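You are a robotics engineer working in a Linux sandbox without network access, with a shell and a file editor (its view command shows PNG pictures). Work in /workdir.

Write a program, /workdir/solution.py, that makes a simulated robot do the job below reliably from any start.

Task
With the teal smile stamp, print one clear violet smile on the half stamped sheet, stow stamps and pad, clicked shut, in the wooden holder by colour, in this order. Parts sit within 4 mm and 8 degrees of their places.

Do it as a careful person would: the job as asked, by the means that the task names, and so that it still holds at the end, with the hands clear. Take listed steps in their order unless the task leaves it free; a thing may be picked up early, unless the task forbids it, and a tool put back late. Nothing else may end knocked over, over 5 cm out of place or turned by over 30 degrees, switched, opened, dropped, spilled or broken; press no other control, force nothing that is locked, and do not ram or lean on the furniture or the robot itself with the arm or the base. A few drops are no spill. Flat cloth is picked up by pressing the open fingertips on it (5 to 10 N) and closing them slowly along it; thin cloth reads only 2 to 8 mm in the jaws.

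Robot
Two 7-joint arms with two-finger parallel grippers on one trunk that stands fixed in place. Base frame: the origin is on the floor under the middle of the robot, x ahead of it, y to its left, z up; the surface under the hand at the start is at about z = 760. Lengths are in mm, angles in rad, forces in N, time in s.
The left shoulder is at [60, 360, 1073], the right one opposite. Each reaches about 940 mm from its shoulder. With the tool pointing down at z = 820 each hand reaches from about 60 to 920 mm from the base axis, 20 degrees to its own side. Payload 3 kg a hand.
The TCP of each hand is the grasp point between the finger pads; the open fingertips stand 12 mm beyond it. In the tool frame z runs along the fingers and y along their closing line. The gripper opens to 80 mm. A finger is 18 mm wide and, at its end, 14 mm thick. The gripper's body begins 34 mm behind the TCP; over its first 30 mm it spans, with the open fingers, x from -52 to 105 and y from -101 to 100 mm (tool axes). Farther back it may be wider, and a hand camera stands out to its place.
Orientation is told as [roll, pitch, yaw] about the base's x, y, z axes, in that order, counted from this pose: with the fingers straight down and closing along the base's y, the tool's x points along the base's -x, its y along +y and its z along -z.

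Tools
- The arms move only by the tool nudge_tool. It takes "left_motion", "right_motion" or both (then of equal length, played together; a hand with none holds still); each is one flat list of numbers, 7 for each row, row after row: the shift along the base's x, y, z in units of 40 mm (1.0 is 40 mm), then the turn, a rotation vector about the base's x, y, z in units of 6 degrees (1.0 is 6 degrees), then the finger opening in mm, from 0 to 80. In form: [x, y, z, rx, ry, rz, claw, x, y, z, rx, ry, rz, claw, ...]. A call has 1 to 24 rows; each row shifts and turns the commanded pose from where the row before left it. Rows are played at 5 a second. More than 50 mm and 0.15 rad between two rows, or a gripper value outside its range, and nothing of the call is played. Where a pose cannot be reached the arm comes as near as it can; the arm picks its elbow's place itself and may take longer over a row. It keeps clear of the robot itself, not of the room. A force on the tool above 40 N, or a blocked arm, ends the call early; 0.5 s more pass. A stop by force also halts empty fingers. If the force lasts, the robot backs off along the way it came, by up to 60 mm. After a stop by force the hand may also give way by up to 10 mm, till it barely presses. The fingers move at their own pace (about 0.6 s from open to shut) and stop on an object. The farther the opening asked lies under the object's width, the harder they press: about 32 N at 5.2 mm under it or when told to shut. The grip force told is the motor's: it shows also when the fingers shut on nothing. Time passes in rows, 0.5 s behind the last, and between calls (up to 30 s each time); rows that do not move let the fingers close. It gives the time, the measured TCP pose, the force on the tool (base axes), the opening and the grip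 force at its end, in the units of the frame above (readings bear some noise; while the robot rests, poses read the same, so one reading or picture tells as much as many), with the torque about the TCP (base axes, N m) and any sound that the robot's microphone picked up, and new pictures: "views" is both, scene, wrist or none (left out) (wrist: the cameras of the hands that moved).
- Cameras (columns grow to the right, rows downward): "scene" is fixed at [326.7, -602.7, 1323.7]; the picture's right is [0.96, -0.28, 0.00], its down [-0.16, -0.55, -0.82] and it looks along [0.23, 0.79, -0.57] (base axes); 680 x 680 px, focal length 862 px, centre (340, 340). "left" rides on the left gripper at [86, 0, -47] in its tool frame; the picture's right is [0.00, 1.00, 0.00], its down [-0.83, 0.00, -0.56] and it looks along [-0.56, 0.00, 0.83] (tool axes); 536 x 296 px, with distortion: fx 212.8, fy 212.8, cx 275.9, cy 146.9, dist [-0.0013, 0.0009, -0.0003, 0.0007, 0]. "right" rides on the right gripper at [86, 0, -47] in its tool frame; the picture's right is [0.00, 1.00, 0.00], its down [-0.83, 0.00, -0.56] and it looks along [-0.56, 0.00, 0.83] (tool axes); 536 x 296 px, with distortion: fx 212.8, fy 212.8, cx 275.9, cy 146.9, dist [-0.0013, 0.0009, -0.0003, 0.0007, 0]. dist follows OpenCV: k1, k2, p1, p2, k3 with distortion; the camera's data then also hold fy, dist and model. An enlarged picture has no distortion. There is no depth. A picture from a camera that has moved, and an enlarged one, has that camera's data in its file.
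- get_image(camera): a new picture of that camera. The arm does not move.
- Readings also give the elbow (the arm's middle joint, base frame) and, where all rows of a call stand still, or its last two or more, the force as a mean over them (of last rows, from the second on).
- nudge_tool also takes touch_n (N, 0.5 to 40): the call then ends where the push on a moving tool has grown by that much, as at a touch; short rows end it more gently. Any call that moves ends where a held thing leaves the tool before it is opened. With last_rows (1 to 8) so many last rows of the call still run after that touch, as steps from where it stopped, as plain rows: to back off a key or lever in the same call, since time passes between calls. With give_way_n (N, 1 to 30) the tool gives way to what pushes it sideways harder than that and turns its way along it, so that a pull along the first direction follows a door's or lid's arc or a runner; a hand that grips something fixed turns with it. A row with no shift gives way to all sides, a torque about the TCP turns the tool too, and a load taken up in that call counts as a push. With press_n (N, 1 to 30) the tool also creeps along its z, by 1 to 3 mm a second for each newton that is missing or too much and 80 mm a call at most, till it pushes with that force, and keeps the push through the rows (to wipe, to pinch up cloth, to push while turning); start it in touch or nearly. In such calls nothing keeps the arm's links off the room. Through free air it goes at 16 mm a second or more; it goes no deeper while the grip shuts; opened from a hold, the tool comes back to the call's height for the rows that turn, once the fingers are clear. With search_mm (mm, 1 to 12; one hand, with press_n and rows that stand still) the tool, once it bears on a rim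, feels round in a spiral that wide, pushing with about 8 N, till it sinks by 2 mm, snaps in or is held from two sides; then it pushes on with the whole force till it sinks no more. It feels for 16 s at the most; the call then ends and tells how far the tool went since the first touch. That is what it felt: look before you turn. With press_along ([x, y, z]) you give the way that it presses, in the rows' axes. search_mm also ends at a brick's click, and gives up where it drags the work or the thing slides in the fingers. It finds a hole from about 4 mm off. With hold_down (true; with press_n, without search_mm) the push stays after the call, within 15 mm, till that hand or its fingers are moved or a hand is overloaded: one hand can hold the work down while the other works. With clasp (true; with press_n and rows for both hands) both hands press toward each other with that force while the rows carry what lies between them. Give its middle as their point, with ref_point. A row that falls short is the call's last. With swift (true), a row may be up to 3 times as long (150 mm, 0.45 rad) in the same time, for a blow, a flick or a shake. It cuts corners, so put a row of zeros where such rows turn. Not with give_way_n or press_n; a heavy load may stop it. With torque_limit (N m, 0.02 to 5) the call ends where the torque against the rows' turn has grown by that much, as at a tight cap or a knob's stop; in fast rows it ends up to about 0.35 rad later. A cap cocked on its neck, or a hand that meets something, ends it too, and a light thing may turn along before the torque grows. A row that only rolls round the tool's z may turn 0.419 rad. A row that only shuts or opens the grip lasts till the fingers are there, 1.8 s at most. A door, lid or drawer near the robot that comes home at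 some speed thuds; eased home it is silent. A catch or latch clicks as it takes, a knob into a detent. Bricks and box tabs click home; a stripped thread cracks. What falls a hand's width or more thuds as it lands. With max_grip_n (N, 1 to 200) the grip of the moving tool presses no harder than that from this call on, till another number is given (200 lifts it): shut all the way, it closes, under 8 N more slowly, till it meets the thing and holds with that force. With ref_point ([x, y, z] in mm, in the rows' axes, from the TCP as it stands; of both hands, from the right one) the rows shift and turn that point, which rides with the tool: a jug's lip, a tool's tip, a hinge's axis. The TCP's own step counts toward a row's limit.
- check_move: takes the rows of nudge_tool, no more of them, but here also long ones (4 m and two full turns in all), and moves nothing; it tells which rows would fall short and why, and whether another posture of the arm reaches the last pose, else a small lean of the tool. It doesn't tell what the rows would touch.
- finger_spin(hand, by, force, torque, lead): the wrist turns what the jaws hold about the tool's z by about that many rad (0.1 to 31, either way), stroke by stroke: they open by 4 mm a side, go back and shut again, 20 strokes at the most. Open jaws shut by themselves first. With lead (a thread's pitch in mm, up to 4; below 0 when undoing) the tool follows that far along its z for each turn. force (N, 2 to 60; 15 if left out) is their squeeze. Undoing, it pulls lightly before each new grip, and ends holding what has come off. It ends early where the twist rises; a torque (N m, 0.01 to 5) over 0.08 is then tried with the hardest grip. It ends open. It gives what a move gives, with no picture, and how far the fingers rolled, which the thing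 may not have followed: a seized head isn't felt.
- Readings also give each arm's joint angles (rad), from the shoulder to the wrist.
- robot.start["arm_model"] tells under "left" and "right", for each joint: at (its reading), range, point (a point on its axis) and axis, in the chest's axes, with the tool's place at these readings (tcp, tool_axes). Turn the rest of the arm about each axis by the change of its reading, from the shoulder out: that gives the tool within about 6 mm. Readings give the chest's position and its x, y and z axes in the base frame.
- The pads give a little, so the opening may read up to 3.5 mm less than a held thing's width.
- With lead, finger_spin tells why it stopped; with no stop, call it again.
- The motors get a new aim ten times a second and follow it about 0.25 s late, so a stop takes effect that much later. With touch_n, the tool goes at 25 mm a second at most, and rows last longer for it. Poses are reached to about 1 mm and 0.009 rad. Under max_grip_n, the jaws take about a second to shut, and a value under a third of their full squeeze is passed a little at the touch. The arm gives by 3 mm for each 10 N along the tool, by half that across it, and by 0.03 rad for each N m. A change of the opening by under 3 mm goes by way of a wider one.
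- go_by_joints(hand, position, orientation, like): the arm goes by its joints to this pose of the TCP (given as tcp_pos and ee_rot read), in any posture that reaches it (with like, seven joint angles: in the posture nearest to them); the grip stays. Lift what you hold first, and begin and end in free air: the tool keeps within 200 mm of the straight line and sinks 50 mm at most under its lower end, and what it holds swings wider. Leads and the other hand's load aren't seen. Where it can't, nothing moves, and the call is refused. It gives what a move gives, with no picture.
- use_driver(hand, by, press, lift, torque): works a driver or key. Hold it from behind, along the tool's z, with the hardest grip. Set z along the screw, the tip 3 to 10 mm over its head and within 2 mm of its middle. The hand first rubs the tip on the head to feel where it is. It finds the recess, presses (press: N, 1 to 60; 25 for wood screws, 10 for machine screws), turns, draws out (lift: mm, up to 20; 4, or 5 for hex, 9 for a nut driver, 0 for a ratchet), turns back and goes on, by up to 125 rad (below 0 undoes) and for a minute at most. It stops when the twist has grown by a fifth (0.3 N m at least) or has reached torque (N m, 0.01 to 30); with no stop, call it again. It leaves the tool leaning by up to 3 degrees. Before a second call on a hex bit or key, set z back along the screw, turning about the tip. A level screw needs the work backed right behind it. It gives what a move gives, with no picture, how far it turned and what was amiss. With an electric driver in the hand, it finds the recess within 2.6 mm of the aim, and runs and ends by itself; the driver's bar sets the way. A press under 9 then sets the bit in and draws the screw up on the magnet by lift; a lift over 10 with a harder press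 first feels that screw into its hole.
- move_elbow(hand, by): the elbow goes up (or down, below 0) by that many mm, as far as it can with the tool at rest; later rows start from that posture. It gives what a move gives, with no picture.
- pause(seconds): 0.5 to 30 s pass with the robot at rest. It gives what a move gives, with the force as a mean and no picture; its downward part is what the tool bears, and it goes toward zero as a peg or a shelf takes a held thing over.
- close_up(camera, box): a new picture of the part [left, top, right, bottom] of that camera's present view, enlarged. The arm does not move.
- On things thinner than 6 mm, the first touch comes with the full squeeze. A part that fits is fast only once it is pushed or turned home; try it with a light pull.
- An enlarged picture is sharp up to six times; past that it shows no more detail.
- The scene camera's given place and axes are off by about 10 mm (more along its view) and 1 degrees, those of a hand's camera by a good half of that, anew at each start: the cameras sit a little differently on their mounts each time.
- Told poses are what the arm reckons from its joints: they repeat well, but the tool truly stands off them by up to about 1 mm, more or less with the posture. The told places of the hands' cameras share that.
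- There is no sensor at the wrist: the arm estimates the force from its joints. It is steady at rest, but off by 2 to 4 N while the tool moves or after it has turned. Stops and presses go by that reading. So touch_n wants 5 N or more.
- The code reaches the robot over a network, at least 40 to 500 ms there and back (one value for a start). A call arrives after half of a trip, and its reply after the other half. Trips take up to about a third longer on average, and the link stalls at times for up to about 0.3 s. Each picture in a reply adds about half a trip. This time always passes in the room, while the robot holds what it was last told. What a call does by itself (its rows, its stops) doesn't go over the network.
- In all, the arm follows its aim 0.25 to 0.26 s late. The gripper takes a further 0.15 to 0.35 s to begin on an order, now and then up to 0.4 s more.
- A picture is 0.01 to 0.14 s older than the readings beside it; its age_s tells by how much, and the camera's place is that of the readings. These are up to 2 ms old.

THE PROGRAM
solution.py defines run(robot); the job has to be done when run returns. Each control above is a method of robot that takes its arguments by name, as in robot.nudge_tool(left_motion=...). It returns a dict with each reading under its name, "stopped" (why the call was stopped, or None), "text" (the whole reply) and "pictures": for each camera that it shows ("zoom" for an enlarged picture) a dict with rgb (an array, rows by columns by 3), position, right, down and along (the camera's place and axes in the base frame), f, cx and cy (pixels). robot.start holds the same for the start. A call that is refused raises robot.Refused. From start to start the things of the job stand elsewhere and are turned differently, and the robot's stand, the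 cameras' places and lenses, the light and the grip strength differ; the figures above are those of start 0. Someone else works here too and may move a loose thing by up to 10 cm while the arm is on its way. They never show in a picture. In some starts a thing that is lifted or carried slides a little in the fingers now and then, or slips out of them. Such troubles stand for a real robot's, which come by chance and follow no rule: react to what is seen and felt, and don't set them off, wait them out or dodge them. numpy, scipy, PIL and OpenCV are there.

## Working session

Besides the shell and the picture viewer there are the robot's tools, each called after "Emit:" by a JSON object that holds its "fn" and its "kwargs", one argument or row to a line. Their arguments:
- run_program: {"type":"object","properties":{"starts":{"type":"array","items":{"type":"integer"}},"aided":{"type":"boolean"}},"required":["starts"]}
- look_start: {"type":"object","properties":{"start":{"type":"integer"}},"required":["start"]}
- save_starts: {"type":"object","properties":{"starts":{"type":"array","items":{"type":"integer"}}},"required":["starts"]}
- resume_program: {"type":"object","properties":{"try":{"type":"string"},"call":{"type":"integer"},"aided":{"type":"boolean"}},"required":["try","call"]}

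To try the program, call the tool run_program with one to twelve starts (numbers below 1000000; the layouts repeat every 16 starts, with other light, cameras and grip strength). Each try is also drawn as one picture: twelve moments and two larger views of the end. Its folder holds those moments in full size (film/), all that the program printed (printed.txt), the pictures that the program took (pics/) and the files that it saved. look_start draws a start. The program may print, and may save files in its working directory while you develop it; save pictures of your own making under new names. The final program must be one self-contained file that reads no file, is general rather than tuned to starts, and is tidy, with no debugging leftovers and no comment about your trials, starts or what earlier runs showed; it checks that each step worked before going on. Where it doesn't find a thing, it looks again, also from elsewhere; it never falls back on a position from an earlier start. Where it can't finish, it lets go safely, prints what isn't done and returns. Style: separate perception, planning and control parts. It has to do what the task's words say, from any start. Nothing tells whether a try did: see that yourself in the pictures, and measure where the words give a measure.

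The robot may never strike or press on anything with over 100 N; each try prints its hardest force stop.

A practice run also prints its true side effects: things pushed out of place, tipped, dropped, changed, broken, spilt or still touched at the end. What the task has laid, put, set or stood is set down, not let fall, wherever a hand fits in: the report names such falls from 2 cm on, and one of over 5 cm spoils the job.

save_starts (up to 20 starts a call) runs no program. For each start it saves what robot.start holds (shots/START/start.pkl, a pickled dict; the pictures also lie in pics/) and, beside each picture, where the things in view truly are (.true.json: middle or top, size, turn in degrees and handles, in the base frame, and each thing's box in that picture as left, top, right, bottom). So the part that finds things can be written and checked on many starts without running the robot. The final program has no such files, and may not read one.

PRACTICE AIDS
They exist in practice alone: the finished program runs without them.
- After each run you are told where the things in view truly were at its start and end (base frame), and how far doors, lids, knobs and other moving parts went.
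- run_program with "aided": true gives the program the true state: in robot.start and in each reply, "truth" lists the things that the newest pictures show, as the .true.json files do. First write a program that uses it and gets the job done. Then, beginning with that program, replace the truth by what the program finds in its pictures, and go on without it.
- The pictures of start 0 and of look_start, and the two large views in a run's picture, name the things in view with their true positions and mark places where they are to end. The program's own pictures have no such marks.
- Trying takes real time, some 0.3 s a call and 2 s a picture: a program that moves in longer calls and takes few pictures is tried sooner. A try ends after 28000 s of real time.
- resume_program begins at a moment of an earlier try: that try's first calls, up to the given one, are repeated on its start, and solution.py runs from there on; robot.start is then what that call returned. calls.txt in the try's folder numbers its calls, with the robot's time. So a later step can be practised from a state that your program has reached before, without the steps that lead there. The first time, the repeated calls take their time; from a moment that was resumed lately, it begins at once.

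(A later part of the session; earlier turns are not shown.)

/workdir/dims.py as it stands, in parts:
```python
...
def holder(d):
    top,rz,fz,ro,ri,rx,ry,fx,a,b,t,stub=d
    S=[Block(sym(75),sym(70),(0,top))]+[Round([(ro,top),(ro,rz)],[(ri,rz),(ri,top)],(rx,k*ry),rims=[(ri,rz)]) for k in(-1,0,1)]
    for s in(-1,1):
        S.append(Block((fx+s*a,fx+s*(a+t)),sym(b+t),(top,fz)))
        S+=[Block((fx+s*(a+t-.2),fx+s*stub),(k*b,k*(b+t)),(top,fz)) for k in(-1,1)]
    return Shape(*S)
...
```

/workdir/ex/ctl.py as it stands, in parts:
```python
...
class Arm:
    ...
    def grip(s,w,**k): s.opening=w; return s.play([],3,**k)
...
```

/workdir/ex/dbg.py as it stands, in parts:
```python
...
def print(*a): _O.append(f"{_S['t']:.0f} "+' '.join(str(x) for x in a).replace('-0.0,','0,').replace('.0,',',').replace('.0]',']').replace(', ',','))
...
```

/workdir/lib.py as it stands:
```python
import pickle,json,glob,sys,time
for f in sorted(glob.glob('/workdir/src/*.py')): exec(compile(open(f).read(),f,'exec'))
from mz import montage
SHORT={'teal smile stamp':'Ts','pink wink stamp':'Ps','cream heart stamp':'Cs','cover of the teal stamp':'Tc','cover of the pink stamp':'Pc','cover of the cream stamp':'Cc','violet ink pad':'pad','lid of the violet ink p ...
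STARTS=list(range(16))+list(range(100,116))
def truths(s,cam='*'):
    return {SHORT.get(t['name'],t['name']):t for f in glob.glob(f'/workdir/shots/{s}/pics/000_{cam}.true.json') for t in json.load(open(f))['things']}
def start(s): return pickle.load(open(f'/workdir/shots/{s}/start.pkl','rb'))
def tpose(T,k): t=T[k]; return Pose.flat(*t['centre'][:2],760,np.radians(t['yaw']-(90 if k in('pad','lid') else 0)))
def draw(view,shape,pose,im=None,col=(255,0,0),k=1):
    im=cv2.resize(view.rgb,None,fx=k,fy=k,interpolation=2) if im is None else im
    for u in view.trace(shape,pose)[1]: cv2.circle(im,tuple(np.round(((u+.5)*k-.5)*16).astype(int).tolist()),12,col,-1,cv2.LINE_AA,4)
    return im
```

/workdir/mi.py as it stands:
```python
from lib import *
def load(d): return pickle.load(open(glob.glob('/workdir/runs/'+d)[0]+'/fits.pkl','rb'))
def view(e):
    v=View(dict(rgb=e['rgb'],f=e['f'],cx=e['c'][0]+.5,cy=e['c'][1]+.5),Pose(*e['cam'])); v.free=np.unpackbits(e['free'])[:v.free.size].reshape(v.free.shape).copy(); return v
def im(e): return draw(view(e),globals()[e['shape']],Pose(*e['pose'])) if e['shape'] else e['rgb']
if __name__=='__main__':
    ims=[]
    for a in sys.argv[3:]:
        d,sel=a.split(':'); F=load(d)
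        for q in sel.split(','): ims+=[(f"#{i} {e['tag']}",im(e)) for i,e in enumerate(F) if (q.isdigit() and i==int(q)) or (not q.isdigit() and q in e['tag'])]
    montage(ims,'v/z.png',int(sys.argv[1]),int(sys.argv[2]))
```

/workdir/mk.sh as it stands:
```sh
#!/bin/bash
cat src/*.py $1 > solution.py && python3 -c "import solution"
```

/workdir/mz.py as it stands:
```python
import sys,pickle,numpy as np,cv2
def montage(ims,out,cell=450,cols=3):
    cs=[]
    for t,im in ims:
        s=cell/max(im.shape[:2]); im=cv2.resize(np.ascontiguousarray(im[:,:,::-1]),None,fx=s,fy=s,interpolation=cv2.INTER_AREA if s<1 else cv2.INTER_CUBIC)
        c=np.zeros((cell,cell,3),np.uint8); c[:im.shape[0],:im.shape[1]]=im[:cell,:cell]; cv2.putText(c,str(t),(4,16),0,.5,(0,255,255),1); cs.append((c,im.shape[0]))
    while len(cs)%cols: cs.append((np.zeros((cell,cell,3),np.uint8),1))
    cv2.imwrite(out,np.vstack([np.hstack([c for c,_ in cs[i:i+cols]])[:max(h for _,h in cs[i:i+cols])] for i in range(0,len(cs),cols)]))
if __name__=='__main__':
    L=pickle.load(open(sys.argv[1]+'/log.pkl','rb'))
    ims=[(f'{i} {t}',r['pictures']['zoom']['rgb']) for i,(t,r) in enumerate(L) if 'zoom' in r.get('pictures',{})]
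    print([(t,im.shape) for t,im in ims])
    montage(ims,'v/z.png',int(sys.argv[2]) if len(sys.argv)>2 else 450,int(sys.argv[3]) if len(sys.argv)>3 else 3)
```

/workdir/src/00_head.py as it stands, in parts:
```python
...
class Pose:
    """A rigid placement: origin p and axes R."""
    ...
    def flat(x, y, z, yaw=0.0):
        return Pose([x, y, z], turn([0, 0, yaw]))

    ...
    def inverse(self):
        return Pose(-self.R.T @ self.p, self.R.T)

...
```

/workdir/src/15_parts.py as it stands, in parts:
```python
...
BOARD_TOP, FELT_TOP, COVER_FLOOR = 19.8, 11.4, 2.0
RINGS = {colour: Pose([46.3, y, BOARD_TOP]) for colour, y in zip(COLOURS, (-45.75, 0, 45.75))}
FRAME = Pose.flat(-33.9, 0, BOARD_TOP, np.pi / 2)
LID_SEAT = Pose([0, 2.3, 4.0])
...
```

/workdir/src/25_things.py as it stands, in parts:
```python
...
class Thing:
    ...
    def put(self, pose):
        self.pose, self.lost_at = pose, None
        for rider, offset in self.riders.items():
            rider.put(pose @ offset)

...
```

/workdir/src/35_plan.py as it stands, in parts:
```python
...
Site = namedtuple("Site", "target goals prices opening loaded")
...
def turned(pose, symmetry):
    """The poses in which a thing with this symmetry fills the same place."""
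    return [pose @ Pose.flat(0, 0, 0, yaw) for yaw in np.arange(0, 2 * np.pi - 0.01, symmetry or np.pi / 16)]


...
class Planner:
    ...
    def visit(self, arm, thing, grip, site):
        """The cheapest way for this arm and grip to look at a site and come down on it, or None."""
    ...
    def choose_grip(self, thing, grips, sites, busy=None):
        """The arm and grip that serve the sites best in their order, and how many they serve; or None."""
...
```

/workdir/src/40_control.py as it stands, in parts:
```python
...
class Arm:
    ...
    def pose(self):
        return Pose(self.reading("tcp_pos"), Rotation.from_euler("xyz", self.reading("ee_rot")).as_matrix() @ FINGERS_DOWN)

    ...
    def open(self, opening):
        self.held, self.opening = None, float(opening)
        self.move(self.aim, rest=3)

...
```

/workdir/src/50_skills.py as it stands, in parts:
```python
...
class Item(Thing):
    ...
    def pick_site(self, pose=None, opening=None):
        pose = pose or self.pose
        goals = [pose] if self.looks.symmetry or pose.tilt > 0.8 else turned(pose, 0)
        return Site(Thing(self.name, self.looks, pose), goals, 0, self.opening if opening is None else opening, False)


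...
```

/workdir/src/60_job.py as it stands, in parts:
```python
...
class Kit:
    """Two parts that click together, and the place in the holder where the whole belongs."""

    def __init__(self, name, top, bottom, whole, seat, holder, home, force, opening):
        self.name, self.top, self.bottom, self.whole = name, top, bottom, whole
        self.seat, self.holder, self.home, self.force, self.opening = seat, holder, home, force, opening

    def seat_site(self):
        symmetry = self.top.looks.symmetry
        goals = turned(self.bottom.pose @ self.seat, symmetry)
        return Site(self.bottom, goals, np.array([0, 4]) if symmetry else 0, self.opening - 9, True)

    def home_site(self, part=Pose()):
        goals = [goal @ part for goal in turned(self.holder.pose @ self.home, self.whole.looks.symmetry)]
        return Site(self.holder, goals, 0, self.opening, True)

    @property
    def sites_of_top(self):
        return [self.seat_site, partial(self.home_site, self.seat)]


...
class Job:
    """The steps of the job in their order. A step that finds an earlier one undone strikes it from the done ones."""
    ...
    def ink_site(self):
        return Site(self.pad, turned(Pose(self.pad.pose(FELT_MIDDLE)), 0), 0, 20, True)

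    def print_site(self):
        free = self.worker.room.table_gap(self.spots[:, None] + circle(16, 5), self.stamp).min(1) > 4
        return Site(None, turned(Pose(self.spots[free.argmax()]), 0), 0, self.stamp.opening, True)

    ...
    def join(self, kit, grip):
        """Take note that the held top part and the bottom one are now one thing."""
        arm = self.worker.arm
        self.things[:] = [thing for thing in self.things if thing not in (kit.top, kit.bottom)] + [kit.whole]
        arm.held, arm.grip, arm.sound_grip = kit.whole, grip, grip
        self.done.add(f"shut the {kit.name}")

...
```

```bash
cd /workdir; cut -c1-190 runs/041_start12/out.txt
```

```text
0    mount [92.1,1.1,-56.6] [-33.9,0,89.2] 0.95
0    mount [88.8,-2.9,-48] [-34.2,0.1,90.3] 0.97
0    corner ([441.3,499.3,760],[0,0,0.3])
9    corner None
9    #2 see holder [710.4,343.7,760] [0,0,-147.9] d 2.6 sc 0.94 col 1.00 ([710,343,774],-148,0)
9    #3 see pad [555.3,96.1,760] [0,0,172] d 2.6 sc 1.00 col 1.00 ([553,96,766],-98,0)
9    #4 see lid [724.3,113.1,760] [0,0,-178.8] d 1.0 sc 0.96 col 1.00 ([723,112,766],-89,0)
9    #5 NOT cream stamp [555.4,269.7,760] [0,0,0.3] d 4.1 sc 0.31 col 0.93 ([880,224,780],102,0)
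9    #6 NOT cream stamp [456,158.7,760] [0,0,0.3] d 7.2 sc 0.22 col 0.64 ([880,224,780],102,0)
9    #7 NOT cream stamp [459.5,-22.7,760] [0,0,0.3] d 7.3 sc 0.15 col 1.00 ([880,224,780],102,0)
9    #8 see pink stamp [626.1,195.3,760] [0,0,0.3] d 1.9 sc 0.89 col 1.00 ([625,195,780],-13,0)
9    #9 see teal stamp [732.8,208.7,760] [0,0,0.3] d 1.3 sc 0.97 col 1.00 ([732,208,780],91,0)
9    #10 see teal cover [529.4,168.9,760] [0,0,0.3] d 1.0 sc 0.99 col 1.00 ([528,169,763],-170,0)
9    #11 see pink cover [498.3,272.7,760] [0,0,0.3] d 1.5 sc 0.99 col 1.00 ([497,273,763],-142,0)
9    #12 see cream cover [553.4,270.8,760] [0,0,0.3] d 1.0 sc 0.98 col 1.00 ([552,271,763],29,0)
9    #13 see sheet [626,-89.8,760] [0,0,7.2] d 1.4 sc 0.99 col 1.00 ([623,-91,760],None,None)
9    #14 NOT cream stamp [555.2,269.8,760] [0,0,0.3] d 4.3 sc 0.31 col 0.90 ([880,224,780],102,0)
9    #15 NOT cream stamp [456.4,159.1,760] [0,0,0.3] d 7.7 sc 0.20 col 0.64 ([880,224,780],102,0)
9    #16 NOT cream stamp [458.9,-18.7,760] [0,0,0.3] d 9.2 sc 0.17 col 1.00 ([880,224,780],102,0)
9    #17 NOT cream stamp [630.6,-115.8,760] [0,0,0] d 0.5 sc 0.19 col 0.73 ([880,224,780],102,0)
9    #18 NOT cream stamp [573.2,-62.5,760] [0,0,0] d 6.9 sc 0.10 col 0.79 ([880,224,780],102,0)
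9    #19 NOT cream stamp [621.6,-50.1,760] [0,0,0] d 1.1 sc 0.23 col 0.56 ([880,224,780],102,0)
19    #21 NOT cream stamp [944,492.2,760] [0,0,0.3] d 7.7 sc 0.06 col 0.79 ([880,224,780],102,0)
19    #22 see cream stamp [879.2,224.7,760] [0,0,-0] d 0.6 sc 0.98 col 1.00 ([880,224,780],102,0)
19    #23 NOT sheet [622.2,-90.2,760] [0,0,6.9] d 3.8 sc 0.00 col 1.00 ([623,-91,760],None,None)
24    #24 see sheet [624.6,-90.3,760] [0,0,7.2] d 1.5 sc 1.00 col 1.00 ([623,-91,760],None,None)
24 done: find a blank place
24    grip teal stamp ('left',0,[0,0,31],3)
37    #26 see teal stamp [732.1,206.7,760] [0,0,0.3] d 2.2 sc 1.00 col 1.00 ([732,208,780],91,0)
51    #30 see pad [554.7,94.5,760] [0,0,171.9] d 1.8 sc 1.00 col 1.00 ([553,96,766],-98,0)
61    touch [0.6,0.3,0.4] w 18.4 ([555,93,792],34,0)
64    press 11 [554.9,92.6,803.1] ([555,93,792],34,0)
67 done: ink the teal stamp
81    released
81    grip teal stamp ('left',0,[0,0,52],1)
84    #36 see teal stamp [519.8,-91.1,760] [0,0,-45.2] d 0.5 sc 0.99 col 0.85 ([520,-91,780],57,0)
86    blank True
95 done: print the smile
95    grip teal stamp ('left',0,[0,0,31],3)
99    #40 see teal stamp [520.7,-91.9,760] [0,0,-45.2] d 1.2 sc 0.99 col 1.00 ([520,-91,780],56,0)
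111 inked 0.41
111 done: check the print
113    #45 see teal cover [527.7,168.6,760] [0,0,0.3] d 1.7 sc 1.00 col 1.00 ([528,169,763],-170,0)
124    heard snap
124    touch [0.1,-0.2,-0.6] w 18.4 ([527,169,782],79,0)
127    press 8 [527.6,168.4,792.3] ([526,169,782],79,0)
130    press 11 [527.4,168.7,792.2] ([526,170,782],79,0)
134    #47 NOT teal cover [526.6,162.2,760] [0,0,0.3] d 6.5 sc 0.00 col 0.00 ([528,169,819],-169,1)
134 done: shut the teal stamp
137    #50 see holder [710.5,343,760] [0,0,-147.7] d 0.7 sc 0.95 col 1.00 ([710,343,774],-148,0)
150    touch [0.4,0.3,-0.2] w 18.4 ([646,357,802],167,0)
154    released
156    #52 see teal stamp [646.9,356.7,779.8] [0,0,65.9] d 0.6 sc 0.89 col 1.00 ([646,357,802],167,0)
156 done: stow the teal stamp
156    grip pink stamp ('left',0,[0,0,31],3)
161    #54 see pink stamp [625,194,760] [0,0,0.3] d 1.7 sc 0.99 col 1.00 ([625,195,780],-13,0)
175    #58 see pink cover [497.9,272.2,760] [0,0,0.3] d 0.7 sc 0.99 col 1.00 ([497,273,763],-142,0)
185    heard snap
185    touch [-0.2,-0.2,-0.4] w 18.4 ([497,273,782],-13,0)
188    press 8 [497,272,792] ([497,273,782],-13,0)
191    press 11 [497.5,271.8,791.9] ([497,273,782],-13,0)
195    #60 NOT pink cover [495.5,272.2,760] [0,0,0.3] d 2.4 sc 0.00 col 0.00 ([498,273,819],-142,0)
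195 done: shut the pink stamp
198    #63 see holder [710.6,342.9,760] [0,0,-147.9] d 0.1 sc 0.95 col 1.00 ([710,343,774],-148,0)
209    touch [0.3,-0.4,-0.2] w 18.4 ([671,319,802],-48,0)
214    released
215    #65 see pink stamp [671.8,318.6,779.8] [0,0,-46.3] d 0.6 sc 0.91 col 0.99 ([671,319,802],-48,0)
215 done: stow the pink stamp
215    grip cream stamp ('left',22,[-2,0,35],3)
222    #67 see cream stamp [881.1,223.4,760] [0,0,-0] d 2.3 sc 0.92 col 1.00 ([880,224,780],102,0)
238    #71 see cream cover [553.1,270.1,760] [0,0,0.3] d 0.8 sc 0.98 col 0.99 ([552,271,763],29,0)
249    heard snap
249    touch [-0.3,-0.2,-0.3] w 17.6 ([552,271,782],91,0)
252    press 8 [550.5,270.9,796] ([551,271,782],91,0)
255    press 11 [550.5,271,795.9] ([552,271,782],91,1)
259    #73 NOT cream cover [554.9,262.3,760] [0,0,0.3] d 8.1 sc 0.00 col 1.00 ([552,271,819],30,0)
259 done: shut the cream stamp
260    #76 see holder [711.1,342.9,760] [0,0,-148] d 0.5 sc 0.96 col 0.92 ([710,343,774],-148,0)
273    touch [0.2,-0.5,-0.2] w 17.6 ([695,280,802],89,0)
277    released
278    #78 see cream stamp [696.3,279.7,779.8] [0,0,-24.2] d 0.8 sc 0.86 col 1.00 ([695,280,802],89,0)
278 done: stow the cream stamp
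278    grip lid ('left',0,[0,0,18],3)
284    #80 see lid [722.7,111.8,760] [0,0,-178.8] d 2.1 sc 0.99 col 1.00 ([723,112,766],-89,0)
297 !! STOP go_by_joints stopped (left hand): the held thing left the tool; the commanded pose is now the measured one
300 shut the pad: the lid slipped out of the fingers
304    #83 see lid [720.7,108.3,760] [0,0,-178.9] d 1.7 sc 0.98 col 1.00 ([721,109,766],-89,0)
304    grip lid ('left',0,[0,0,18],3)
314    #85 see lid [721.6,108,760] [0,0,-179] d 0.9 sc 0.98 col 1.00 ([721,109,766],-89,0)
329    #89 see pad [553.9,94.4,760] [0,0,172.1] d 0.8 sc 1.00 col 1.00 ([553,96,766],-98,0)
341    touch [0.5,-0.4,2] w 58.8 ([554,93,773],-98,2)
343    heard snap
344    press 8 [553.4,91.8,781.6] ([553,93,770],-98,1)
348    press 15 [553.3,92.2,781.6] ([553,93,770],-98,0)
352    #91 NOT pad [552.2,101.5,760] [0,0,-179.9] d 7.3 sc 0.00 col 0.00 ([520,101,943],-98,0)
352 done: shut the pad
356    #94 see holder [710.4,343.4,760] [0,0,-148.4] d 0.9 sc 0.94 col 1.00 ([710,343,774],-148,0)
370    touch [0.2,-0.1,-0.6] w 58.8 ([739,362,786],31,0)
374    released
376    #96 see pad [739.4,361.8,779.8] [0,0,-58.4] d 0.8 sc 0.98 col 1.00 ([739,362,786],31,0)
376 done: stow the pad
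380    #97 see holder [710.8,343.2,760] [0,0,-147.9] d 0.4 sc 0.97 col 1.00 ([710,343,774],-148,0)
380    #98 see teal stamp [647.2,357,779.8] [0,0,65.7] d 0.4 sc 0.86 col 1.00 ([646,357,802],167,0)
380    #99 see pink stamp [671.9,318.6,779.8] [0,0,-46.3] d 0.3 sc 0.92 col 1.00 ([671,319,802],-48,0)
380    #100 see cream stamp [696.1,280,779.8] [0,0,-24.1] d 0.2 sc 0.96 col 1.00 ([695,280,802],89,0)
380    #101 see pad [739.9,362.3,779.8] [0,0,-58.4] d 1.2 sc 0.96 col 1.00 ([739,362,786],31,0)
380 done: check the holder
386 cpu 24
```

View /workdir/runs/041_start12/film.png

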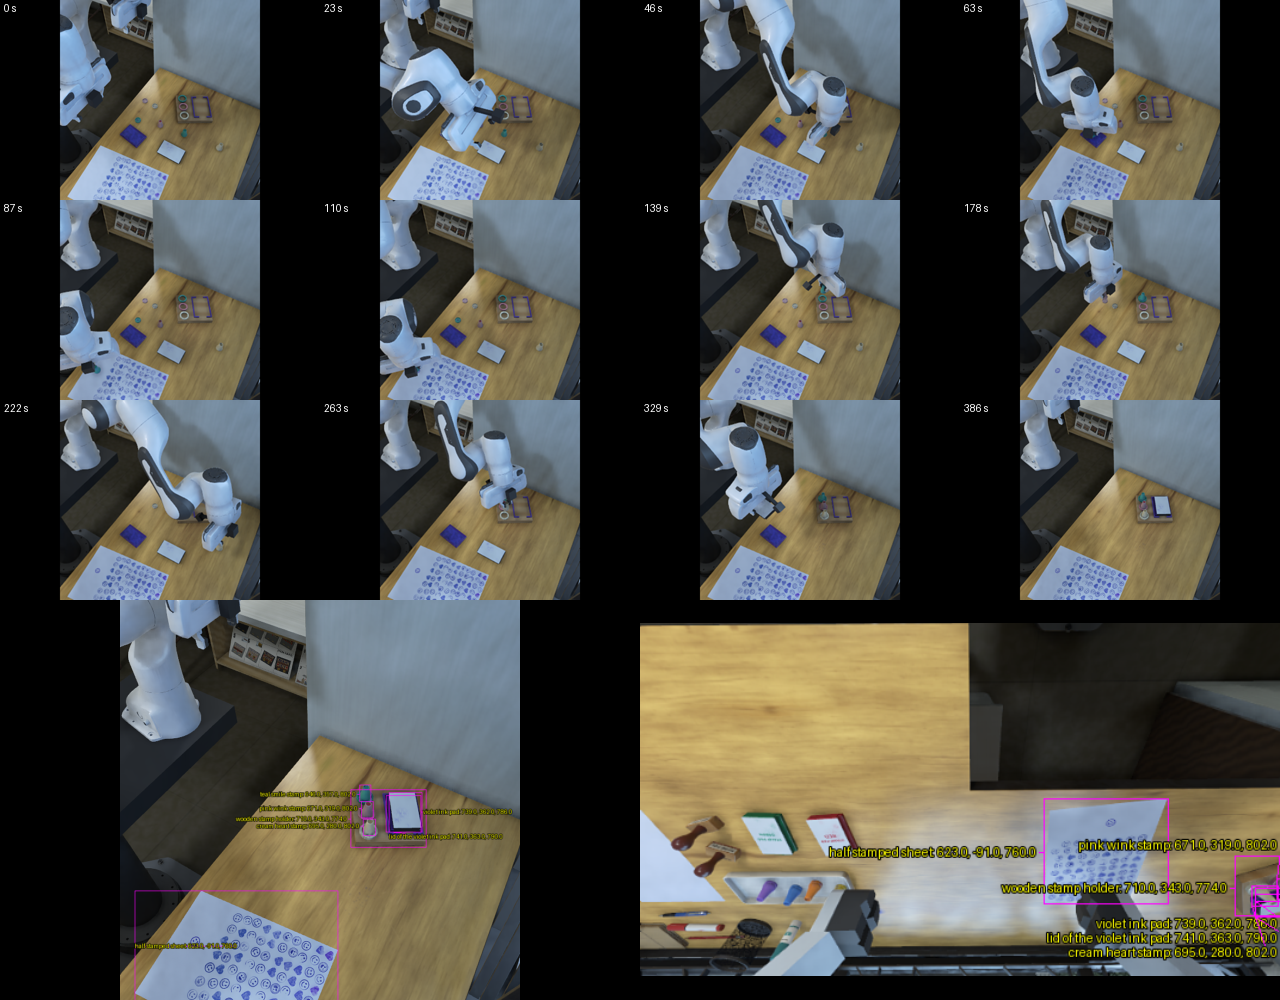

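```bash
cd /workdir && python3 mi.py 400 4 '041_start1:smile,blank' '041_start12:smile,blank' && python3 -c "
from PIL import Image
a=Image.open('start0/pics/000_scene.png'); print(a.size)
"; cat runs/041_start12/printed.txt; ls runs/041_start12; head -c 1500 start0/pics/000_scene.json; ls start0/pics shots/0/pics
```

```text
(680, 680)
111 inked 0.41 | 297 !! STOP go_by_joints stopped (left hand): the held thing left the tool; the commanded pose is now the measured one | 300 shut the pad: the lid slipped out of the fingers | 386 cpu 24
calls.txt
film
film.png
fits.pkl
out.txt
pics
printed.txt
solution.py
{"position": [326.7, -602.7, 1323.7], "right": [0.9591, -0.283, 0.0], "down": [-0.1616, -0.5479, -0.8208], "along": [0.2322, 0.7872, -0.5713], "f": 862.0, "cx": 340.0, "cy": 340.0, "age_s": 0.097}shots/0/pics:
000_left.json
000_left.png
000_left.true.json
000_right.json
000_right.png
000_right.true.json
000_scene.json
000_scene.png
000_scene.true.json

start0/pics:
000_left.json
000_left.png
000_right.json
000_right.png
000_scene.json
000_scene.png
```

View /workdir/v/z.png

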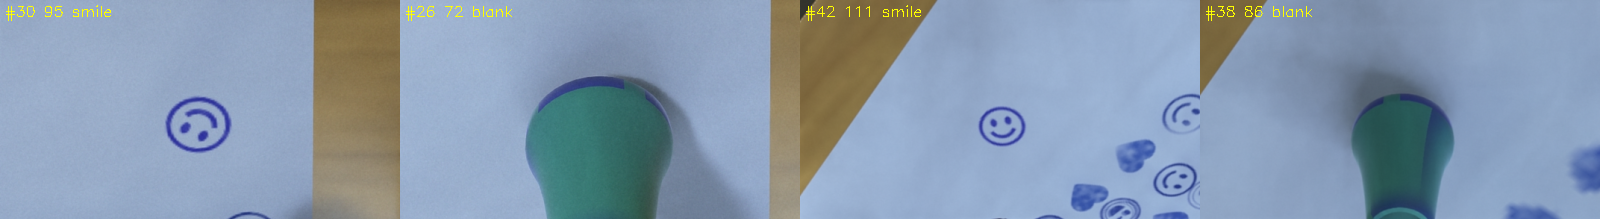

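View /workdir/start0/pics/000_scene.png

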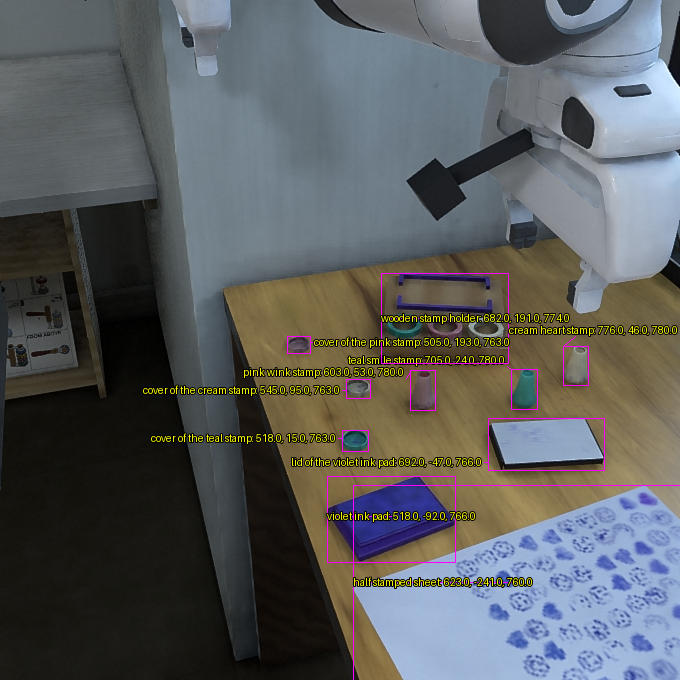

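```bash
cd /workdir && cat lib.py; cat t7.py; cat t4.py; ls shots | tr '\n' ' '
```

```text
import pickle,json,glob,sys,time
for f in sorted(glob.glob('/workdir/src/*.py')): exec(compile(open(f).read(),f,'exec'))
from mz import montage
SHORT={'teal smile stamp':'Ts','pink wink stamp':'Ps','cream heart stamp':'Cs','cover of the teal stamp':'Tc','cover of the pink stamp':'Pc','cover of the cream stamp':'Cc','violet ink pad':'pad','lid of the violet ink pad':'lid','wooden stamp holder':'hold','half stamped sheet':'sheet'}
STARTS=list(range(16))+list(range(100,116))
def truths(s,cam='*'):
    return {SHORT.get(t['name'],t['name']):t for f in glob.glob(f'/workdir/shots/{s}/pics/000_{cam}.true.json') for t in json.load(open(f))['things']}
def start(s): return pickle.load(open(f'/workdir/shots/{s}/start.pkl','rb'))
def tpose(T,k): t=T[k]; return Pose.flat(*t['centre'][:2],760,np.radians(t['yaw']-(90 if k in('pad','lid') else 0)))
def draw(view,shape,pose,im=None,col=(255,0,0),k=1):
    im=cv2.resize(view.rgb,None,fx=k,fy=k,interpolation=2) if im is None else im
    for u in view.trace(shape,pose)[1]: cv2.circle(im,tuple(np.round(((u+.5)*k-.5)*16).astype(int).tolist()),12,col,-1,cv2.LINE_AA,4)
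    return im
from t4 import *
def world(s):
    d=start(s); T=truths(s); T['sheet']['yaw']=7
    th={k:Thing(k,LK[k]) for k in LK}
    for k in th: th[k].pose=tpose(T,k)
    room=Room(list(th.values())); room.corner=Pose(th['sheet'].pose.p+[-180,587,0])
    ch={h:Chain(d['arm_model'][h],Pose(d['chest position'])) for h in('left','right')}
    P=Planner(ch,{h:tool(d,h).inverse()@camera_pose(d['pictures'][h]) for h in ch},room)
    return d,th,P
def lean(grip): return int(round(np.degrees(np.arcsin(grip.inverse().R[0,2])))),int(grip.inverse().p[0])
if __name__=='__main__':
  for s in map(int,sys.argv[1:]):
    d,th,P=world(s); t0=time.time(); H=th['hold']; busy='right'; out=[]; Q=dict(P.rests)
    def do(t,grips,sites):
        r=P.choose_grip(t,grips,sites,busy)
        if r is None: out.append(f'{t.name} NONE'); return
        arm,g,n=r; V=[P.visit(arm,t,g,x) for x in sites[:n]]; ro=''; keep=t.pose
        for v,x in zip(V,sites):
            if x.loaded: t.pose=None
            R=P.route(P.hand(arm,x.opening,g(t.shape.hull) if x.loaded else NOTHING),Q[arm],v.joints); ro+='X' if R is None else str(len(R)); Q[arm]=P.chains[arm].follow(v.joints[None],v.hover.p[None],v.hover.R[None],6)[0][0]
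        out.append(f"{t.name} {arm[0]}{lean(g)} {'' if n==len(sites) else 'RELAY'}{[round(float(v.cost),1) for v in V]} {ro}".replace(', ',','))
    for c,k in zip(COLOURS,'TPC'):
        t=th[k+'s']; S=[Site(t,turned(t.pose,0),0,36,False)]
        if k=='T': S+=[Site(th['pad'],turned(th['pad'].pose.raised(11.4),0),0,18,True),Site(None,turned(th['sheet'].pose@Pose([-100,0,0]),0),0,18,True)]
        S+=[Site(th[k+'c'],turned(th[k+'c'].pose.raised(2),0),0,18,True),Site(H,turned(H.pose@RINGS[c].raised(2),0),0,30,True)]
        do(t,stamp_grips(),S); t.pose=H.pose@RINGS[c]; t.looks=stamp_looks(c,True); th[k+'c'].pose=None
    t=th['lid']; do(t,lid_grips(),[Site(t,turned(t.pose,np.pi),0,72,False),Site(th['pad'],turned(th['pad'].pose@LID_SEAT,np.pi),0,59,True),Site(H,[f@LID_SEAT for f in turned(H.pose@FRAME,np.pi)],0,68,True)])
    print(s,' | '.join(out),round(time.time()-t0))
from lib import *
LK={'hold':HOLDER_LOOKS,'sheet':SHEET_LOOKS,'pad':PAD_LOOKS,'lid':LID_LOOKS}
for c,k in zip(COLOURS,'TPC'): LK[k+'s']=stamp_looks(c); LK[k+'c']=cover_looks(c)
def tool(r,h): return Pose(r[h+'_tcp_pos'],Rotation.from_euler('xyz',r[h+'_ee_rot']).as_matrix()@FINGERS_DOWN)
if __name__=='__main__':
  out=[]
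  for s in STARTS:
    d=start(s); T=truths(s); V=[]
    for h in('left','right'):
        v=View(d['pictures'][h],camera_pose(d['pictures'][h])); V.append(v)
        for f in np.split(finger_points(80),2): v.hide(tool(d,h)(f))
    c=find_corner(V[0]); out.append((s,None if c is None else (*np.round(c.p[:2]-T['sheet']['centre'][:2]).astype(int).tolist(),round(float(np.degrees(c.yaw)),1))))
  print(out)
  B=pickle.load(open('ba.pkl','rb'))
  for s in(8,12,2):
    run=f'runs/009_start{s}'; L=pickle.load(open(run+'/log.pkl','rb')); T=truths(s); T['sheet']['yaw']=7
    for t,r in L:
        if 'left_tcp_pos' in r: last=r
        if t=='survey': break
    v=View(r['pictures']['right'],tool(last,'right')@Pose(*B[run])); c=find_corner(v); print(c.p-T['sheet']['centre'],np.degrees(c.yaw)); t0=time.time(); o=[]
    for k,lk in LK.items():
        P=likely_poses(v,lk,c); e=[int(np.linalg.norm(p.p-tpose(T,k).p)) for p in P]; o.append((k,e,round(float(colour_match(v,lk,tpose(T,k))),2))+((int(np.degrees(wrap(P[0].yaw-tpose(T,k).yaw,lk.symmetry))),) if lk.symmetry else ()))
    print(o,time.time()-t0)
0 1 10 100 101 102 103 104 105 106 107 108 109 11 110 111 112 113 114 115 12 13 14 15 2 3 4 5 6 7 8 9 
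```

```bash
cd /workdir && python3 - <<'E'
import re
p='src/15_parts.py'; s=open(p).read()
s=s.replace("FRAME = Pose.flat(-33.9, 0, BOARD_TOP, np.pi / 2)","FRAME = Pose.flat(-33.9, 0, BOARD_TOP, -np.pi / 2)")
open(p,'w').write(s)
p='src/60_job.py'; s=open(p).read()
s=s.replace('''        self.seat, self.holder, self.home, self.force, self.opening = seat, holder, home, force, opening

    def seat_site(self):
        symmetry = self.top.looks.symmetry
        goals = turned(self.bottom.pose @ self.seat, symmetry)
        return Site(self.bottom, goals, np.array([0, 4]) if symmetry else 0, self.opening - 9, True)

    def home_site(self, part=Pose()):
        goals = [goal @ part for goal in turned(self.holder.pose @ self.home, self.whole.looks.symmetry)]
        return Site(self.holder, goals, 0, self.opening, True)
''','''        self.seat, self.holder, self.home, self.force, self.opening = seat, holder, home, force, opening
        self.symmetry = top.looks.symmetry
        self.prices = np.array([0, self.BACK_TO_FRONT_PRICE]) if self.symmetry else 0

    def seat_site(self):
        return Site(self.bottom, turned(self.bottom.pose @ self.seat, self.symmetry), self.prices, self.opening - 9, True)

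    def home_site(self, part=Pose()):
        goals = [goal @ part for goal in turned(self.holder.pose @ self.home, self.symmetry)]
        return Site(self.holder, goals, self.prices, self.opening, True)
''').replace('''    """Two parts that click together, and the place in the holder where the whole belongs."""
''','''    """Two parts that click together, and the place in the holder where the whole belongs."""

    BACK_TO_FRONT_PRICE = 5
''')
open(p,'w').write(s)
E
cat > t7.py <<'E'
from lib import *
class Fake:
    class Refused(Exception): pass
    def __init__(s,d): s.start=d
KEY={'teal stamp':'Ts','pink stamp':'Ps','cream stamp':'Cs','teal cover':'Tc','pink cover':'Pc','cream cover':'Cc','pad':'pad','lid':'lid','holder':'hold','sheet':'sheet'}
def world(s):
    J=Job(Fake(start(s))); T=truths(s); T['sheet']['yaw']=7
    for t in J.things: t.put(tpose(T,KEY[t.name]))
    J.worker.room.corner=Pose(J.sheet.pose.p+[-180,587,0]); J.spots=J.sheet.pose(np.array([[-105,0,0.]]))
    return J
def lean(grip): return int(round(np.degrees(np.arcsin(-grip.inverse().R[2,0])))),int(grip.inverse().p[0])
def stowed(J,k):
    J.things[:]=[t for t in J.things if t not in(k.top,k.bottom)]+[k.whole]; k.whole.put(J.holder.pose@k.home)
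if __name__=='__main__':
  for s in map(int,sys.argv[2:]):
    J=world(s); P=J.worker.planner; t0=time.time(); out=[]
    for k in J.kits:
        if sys.argv[1]=='all' or k.name=='pad':
            t=k.top; sites=[t.pick_site()]+([J.ink_site(),J.print_site()] if t is J.stamp else [])+[f() for f in k.sites_of_top]
            r=P.choose_grip(t,t.grips,sites,'right')
            if r is None: out.append(t.name+' NONE')
            else:
                arm,g,n=r; V=[P.visit(arm,t,g,x) for x in sites[:n]]
                out.append(f"{t.name[:4]} {arm[0]}{lean(g)} {'' if n==len(sites) else 'RELAY'}{[round(float(v.cost),1) for v in V]}".replace(', ',',')+(str([int(v.goal) for v in V]) if k.name=='pad' else ''))
        stowed(J,k)
    print(s,' | '.join(out),round(time.time()-t0))
E
python3 t7.py all $(seq 0 15)
```

```text
0 teal r(0,0) [0.0,0.0,0.0,0.0,0.3] | pink r(12,0) [0.0,0.0,0.1] | crea l(12,0) [0.1,0.0,0.2] | lid l(0,0) [0.5,2.6,4.8][0, 0, 0] 10
1 teal r(0,0) [0.1,0.0,0.0,0.0,0.2] | pink r(12,0) [0.0,0.0,0.0] | crea r(-32,2) [0.6,0.1,1.1] | lid r(15,0) [0.8,1.7,3.6][0, 0, 0] 9
2 teal r(12,0) [0.0,0.0,0.0,0.0,0.1] | pink r(12,0) [0.0,0.1,0.1] | crea l(22,-1) [0.7,0.0,0.3] | lid l(-28,0) [2.9,2.9,5.3][0, 0, 0] 12
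3 teal r(0,0) [0.2,0.0,0.0,0.0,0.2] | pink r(12,0) [0.0,0.1,0.1] | crea r(-40,5) [0.4,0.3,0.2] | lid r(0,0) [0.6,2.7,7.2][0, 0, 0] 8
4 teal r(22,-1) [0.0,0.0,0.1,0.0,3.7] | pink r(12,0) [0.0,0.0,0.8] | crea r(0,0) [0.1,0.0,0.3] | lid r(0,0) [0.7,2.9,5.5][0, 0, 0] 14
5 teal l(12,0) [0.0,0.0,0.0,0.0,0.1] | pink l(0,0) [0.0,0.2,0.2] | crea l(22,-1) [0.3,0.0,0.2] | lid l(-15,0) [1.6,2.0,6.5][0, 0, 0] 15
6 teal l(12,0) [0.0,0.0,0.0,0.0,0.2] | pink l(12,0) [0.0,0.2,0.1] | crea l(-22,1) [0.6,0.1,0.8] | lid l(15,19) [1.1,1.7,1.9][0, 0, 0] 17
7 teal l(32,-4) [0.4,0.2,1.4,0.3,3.3] | pink r(22,-1) [0.0,0.0,0.6] | crea r(-32,2) [0.2,0.1,0.3] | lid r(-15,0) [0.6,2.0,7.8][0, 0, 1] 23
8 teal l(0,0) [0.2,0.0,0.0,0.0,0.3] | pink r(12,0) [0.0,0.0,0.0] | crea l(-22,1) [0.2,0.1,0.4] | lid l(15,0) [0.6,1.8,2.7][0, 0, 0] 10
9 teal r(0,0) [0.0,0.0,0.0,0.0,0.2] | pink r(0,0) [0.0,0.0,0.4] | crea r(-40,5) [0.3,0.2,0.5] | lid r(-15,0) [0.6,2.0,4.3][0, 0, 0] 9
10 teal r(12,0) [0.0,0.0,0.0,0.0,0.1] | pink l(12,0) [0.0,1.4,0.1] | crea l(-12,0) [0.4,0.0,0.1] | lid l(15,0) [3.5,1.8,2.7][0, 0, 0] 12
11 teal l(-32,2) [0.1,0.2,1.5,0.2,1.4] | pink l(22,-1) [0.0,0.3,0.7] | crea r(-32,2) [0.6,0.2,0.3] | lid r(-15,0) [0.6,2.1,3.3][0, 0, 0] 26
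12 teal l(0,0) [0.0,0.0,0.0,0.0,0.2] | pink l(0,0) [0.0,0.0,0.2] | crea l(22,-1) [0.1,0.1,0.2] | lid l(0,0) [0.5,2.6,2.6][0, 0, 0] 11
13 teal r(12,0) [0.0,0.0,0.0,0.0,0.3] | pink l(22,-1) [0.0,0.8,0.1] | crea l(32,-4) [1.2,0.3,0.4] | lid l(-28,0) [1.4,2.7,3.9][0, 0, 0] 17
14 teal r(12,0) [0.3,0.0,0.0,0.0,0.2] | pink r(22,-1) [0.1,0.1,0.1] | crea l(-40,5) [1.4,0.3,0.7] | lid l(15,0) [1.4,1.8,3.2][0, 0, 0] 14
15 teal l(0,0) [0.0,0.0,0.1,0.0,0.5] | pink l(12,0) [0.0,0.1,0.4] | crea l(12,0) [0.1,0.0,1.9] | lid l(15,0) [0.7,1.8,3.0][0, 0, 0] 18
```

```bash
cd /workdir && ./mk.sh ex/dbg.py
```

```text
(no output)
```

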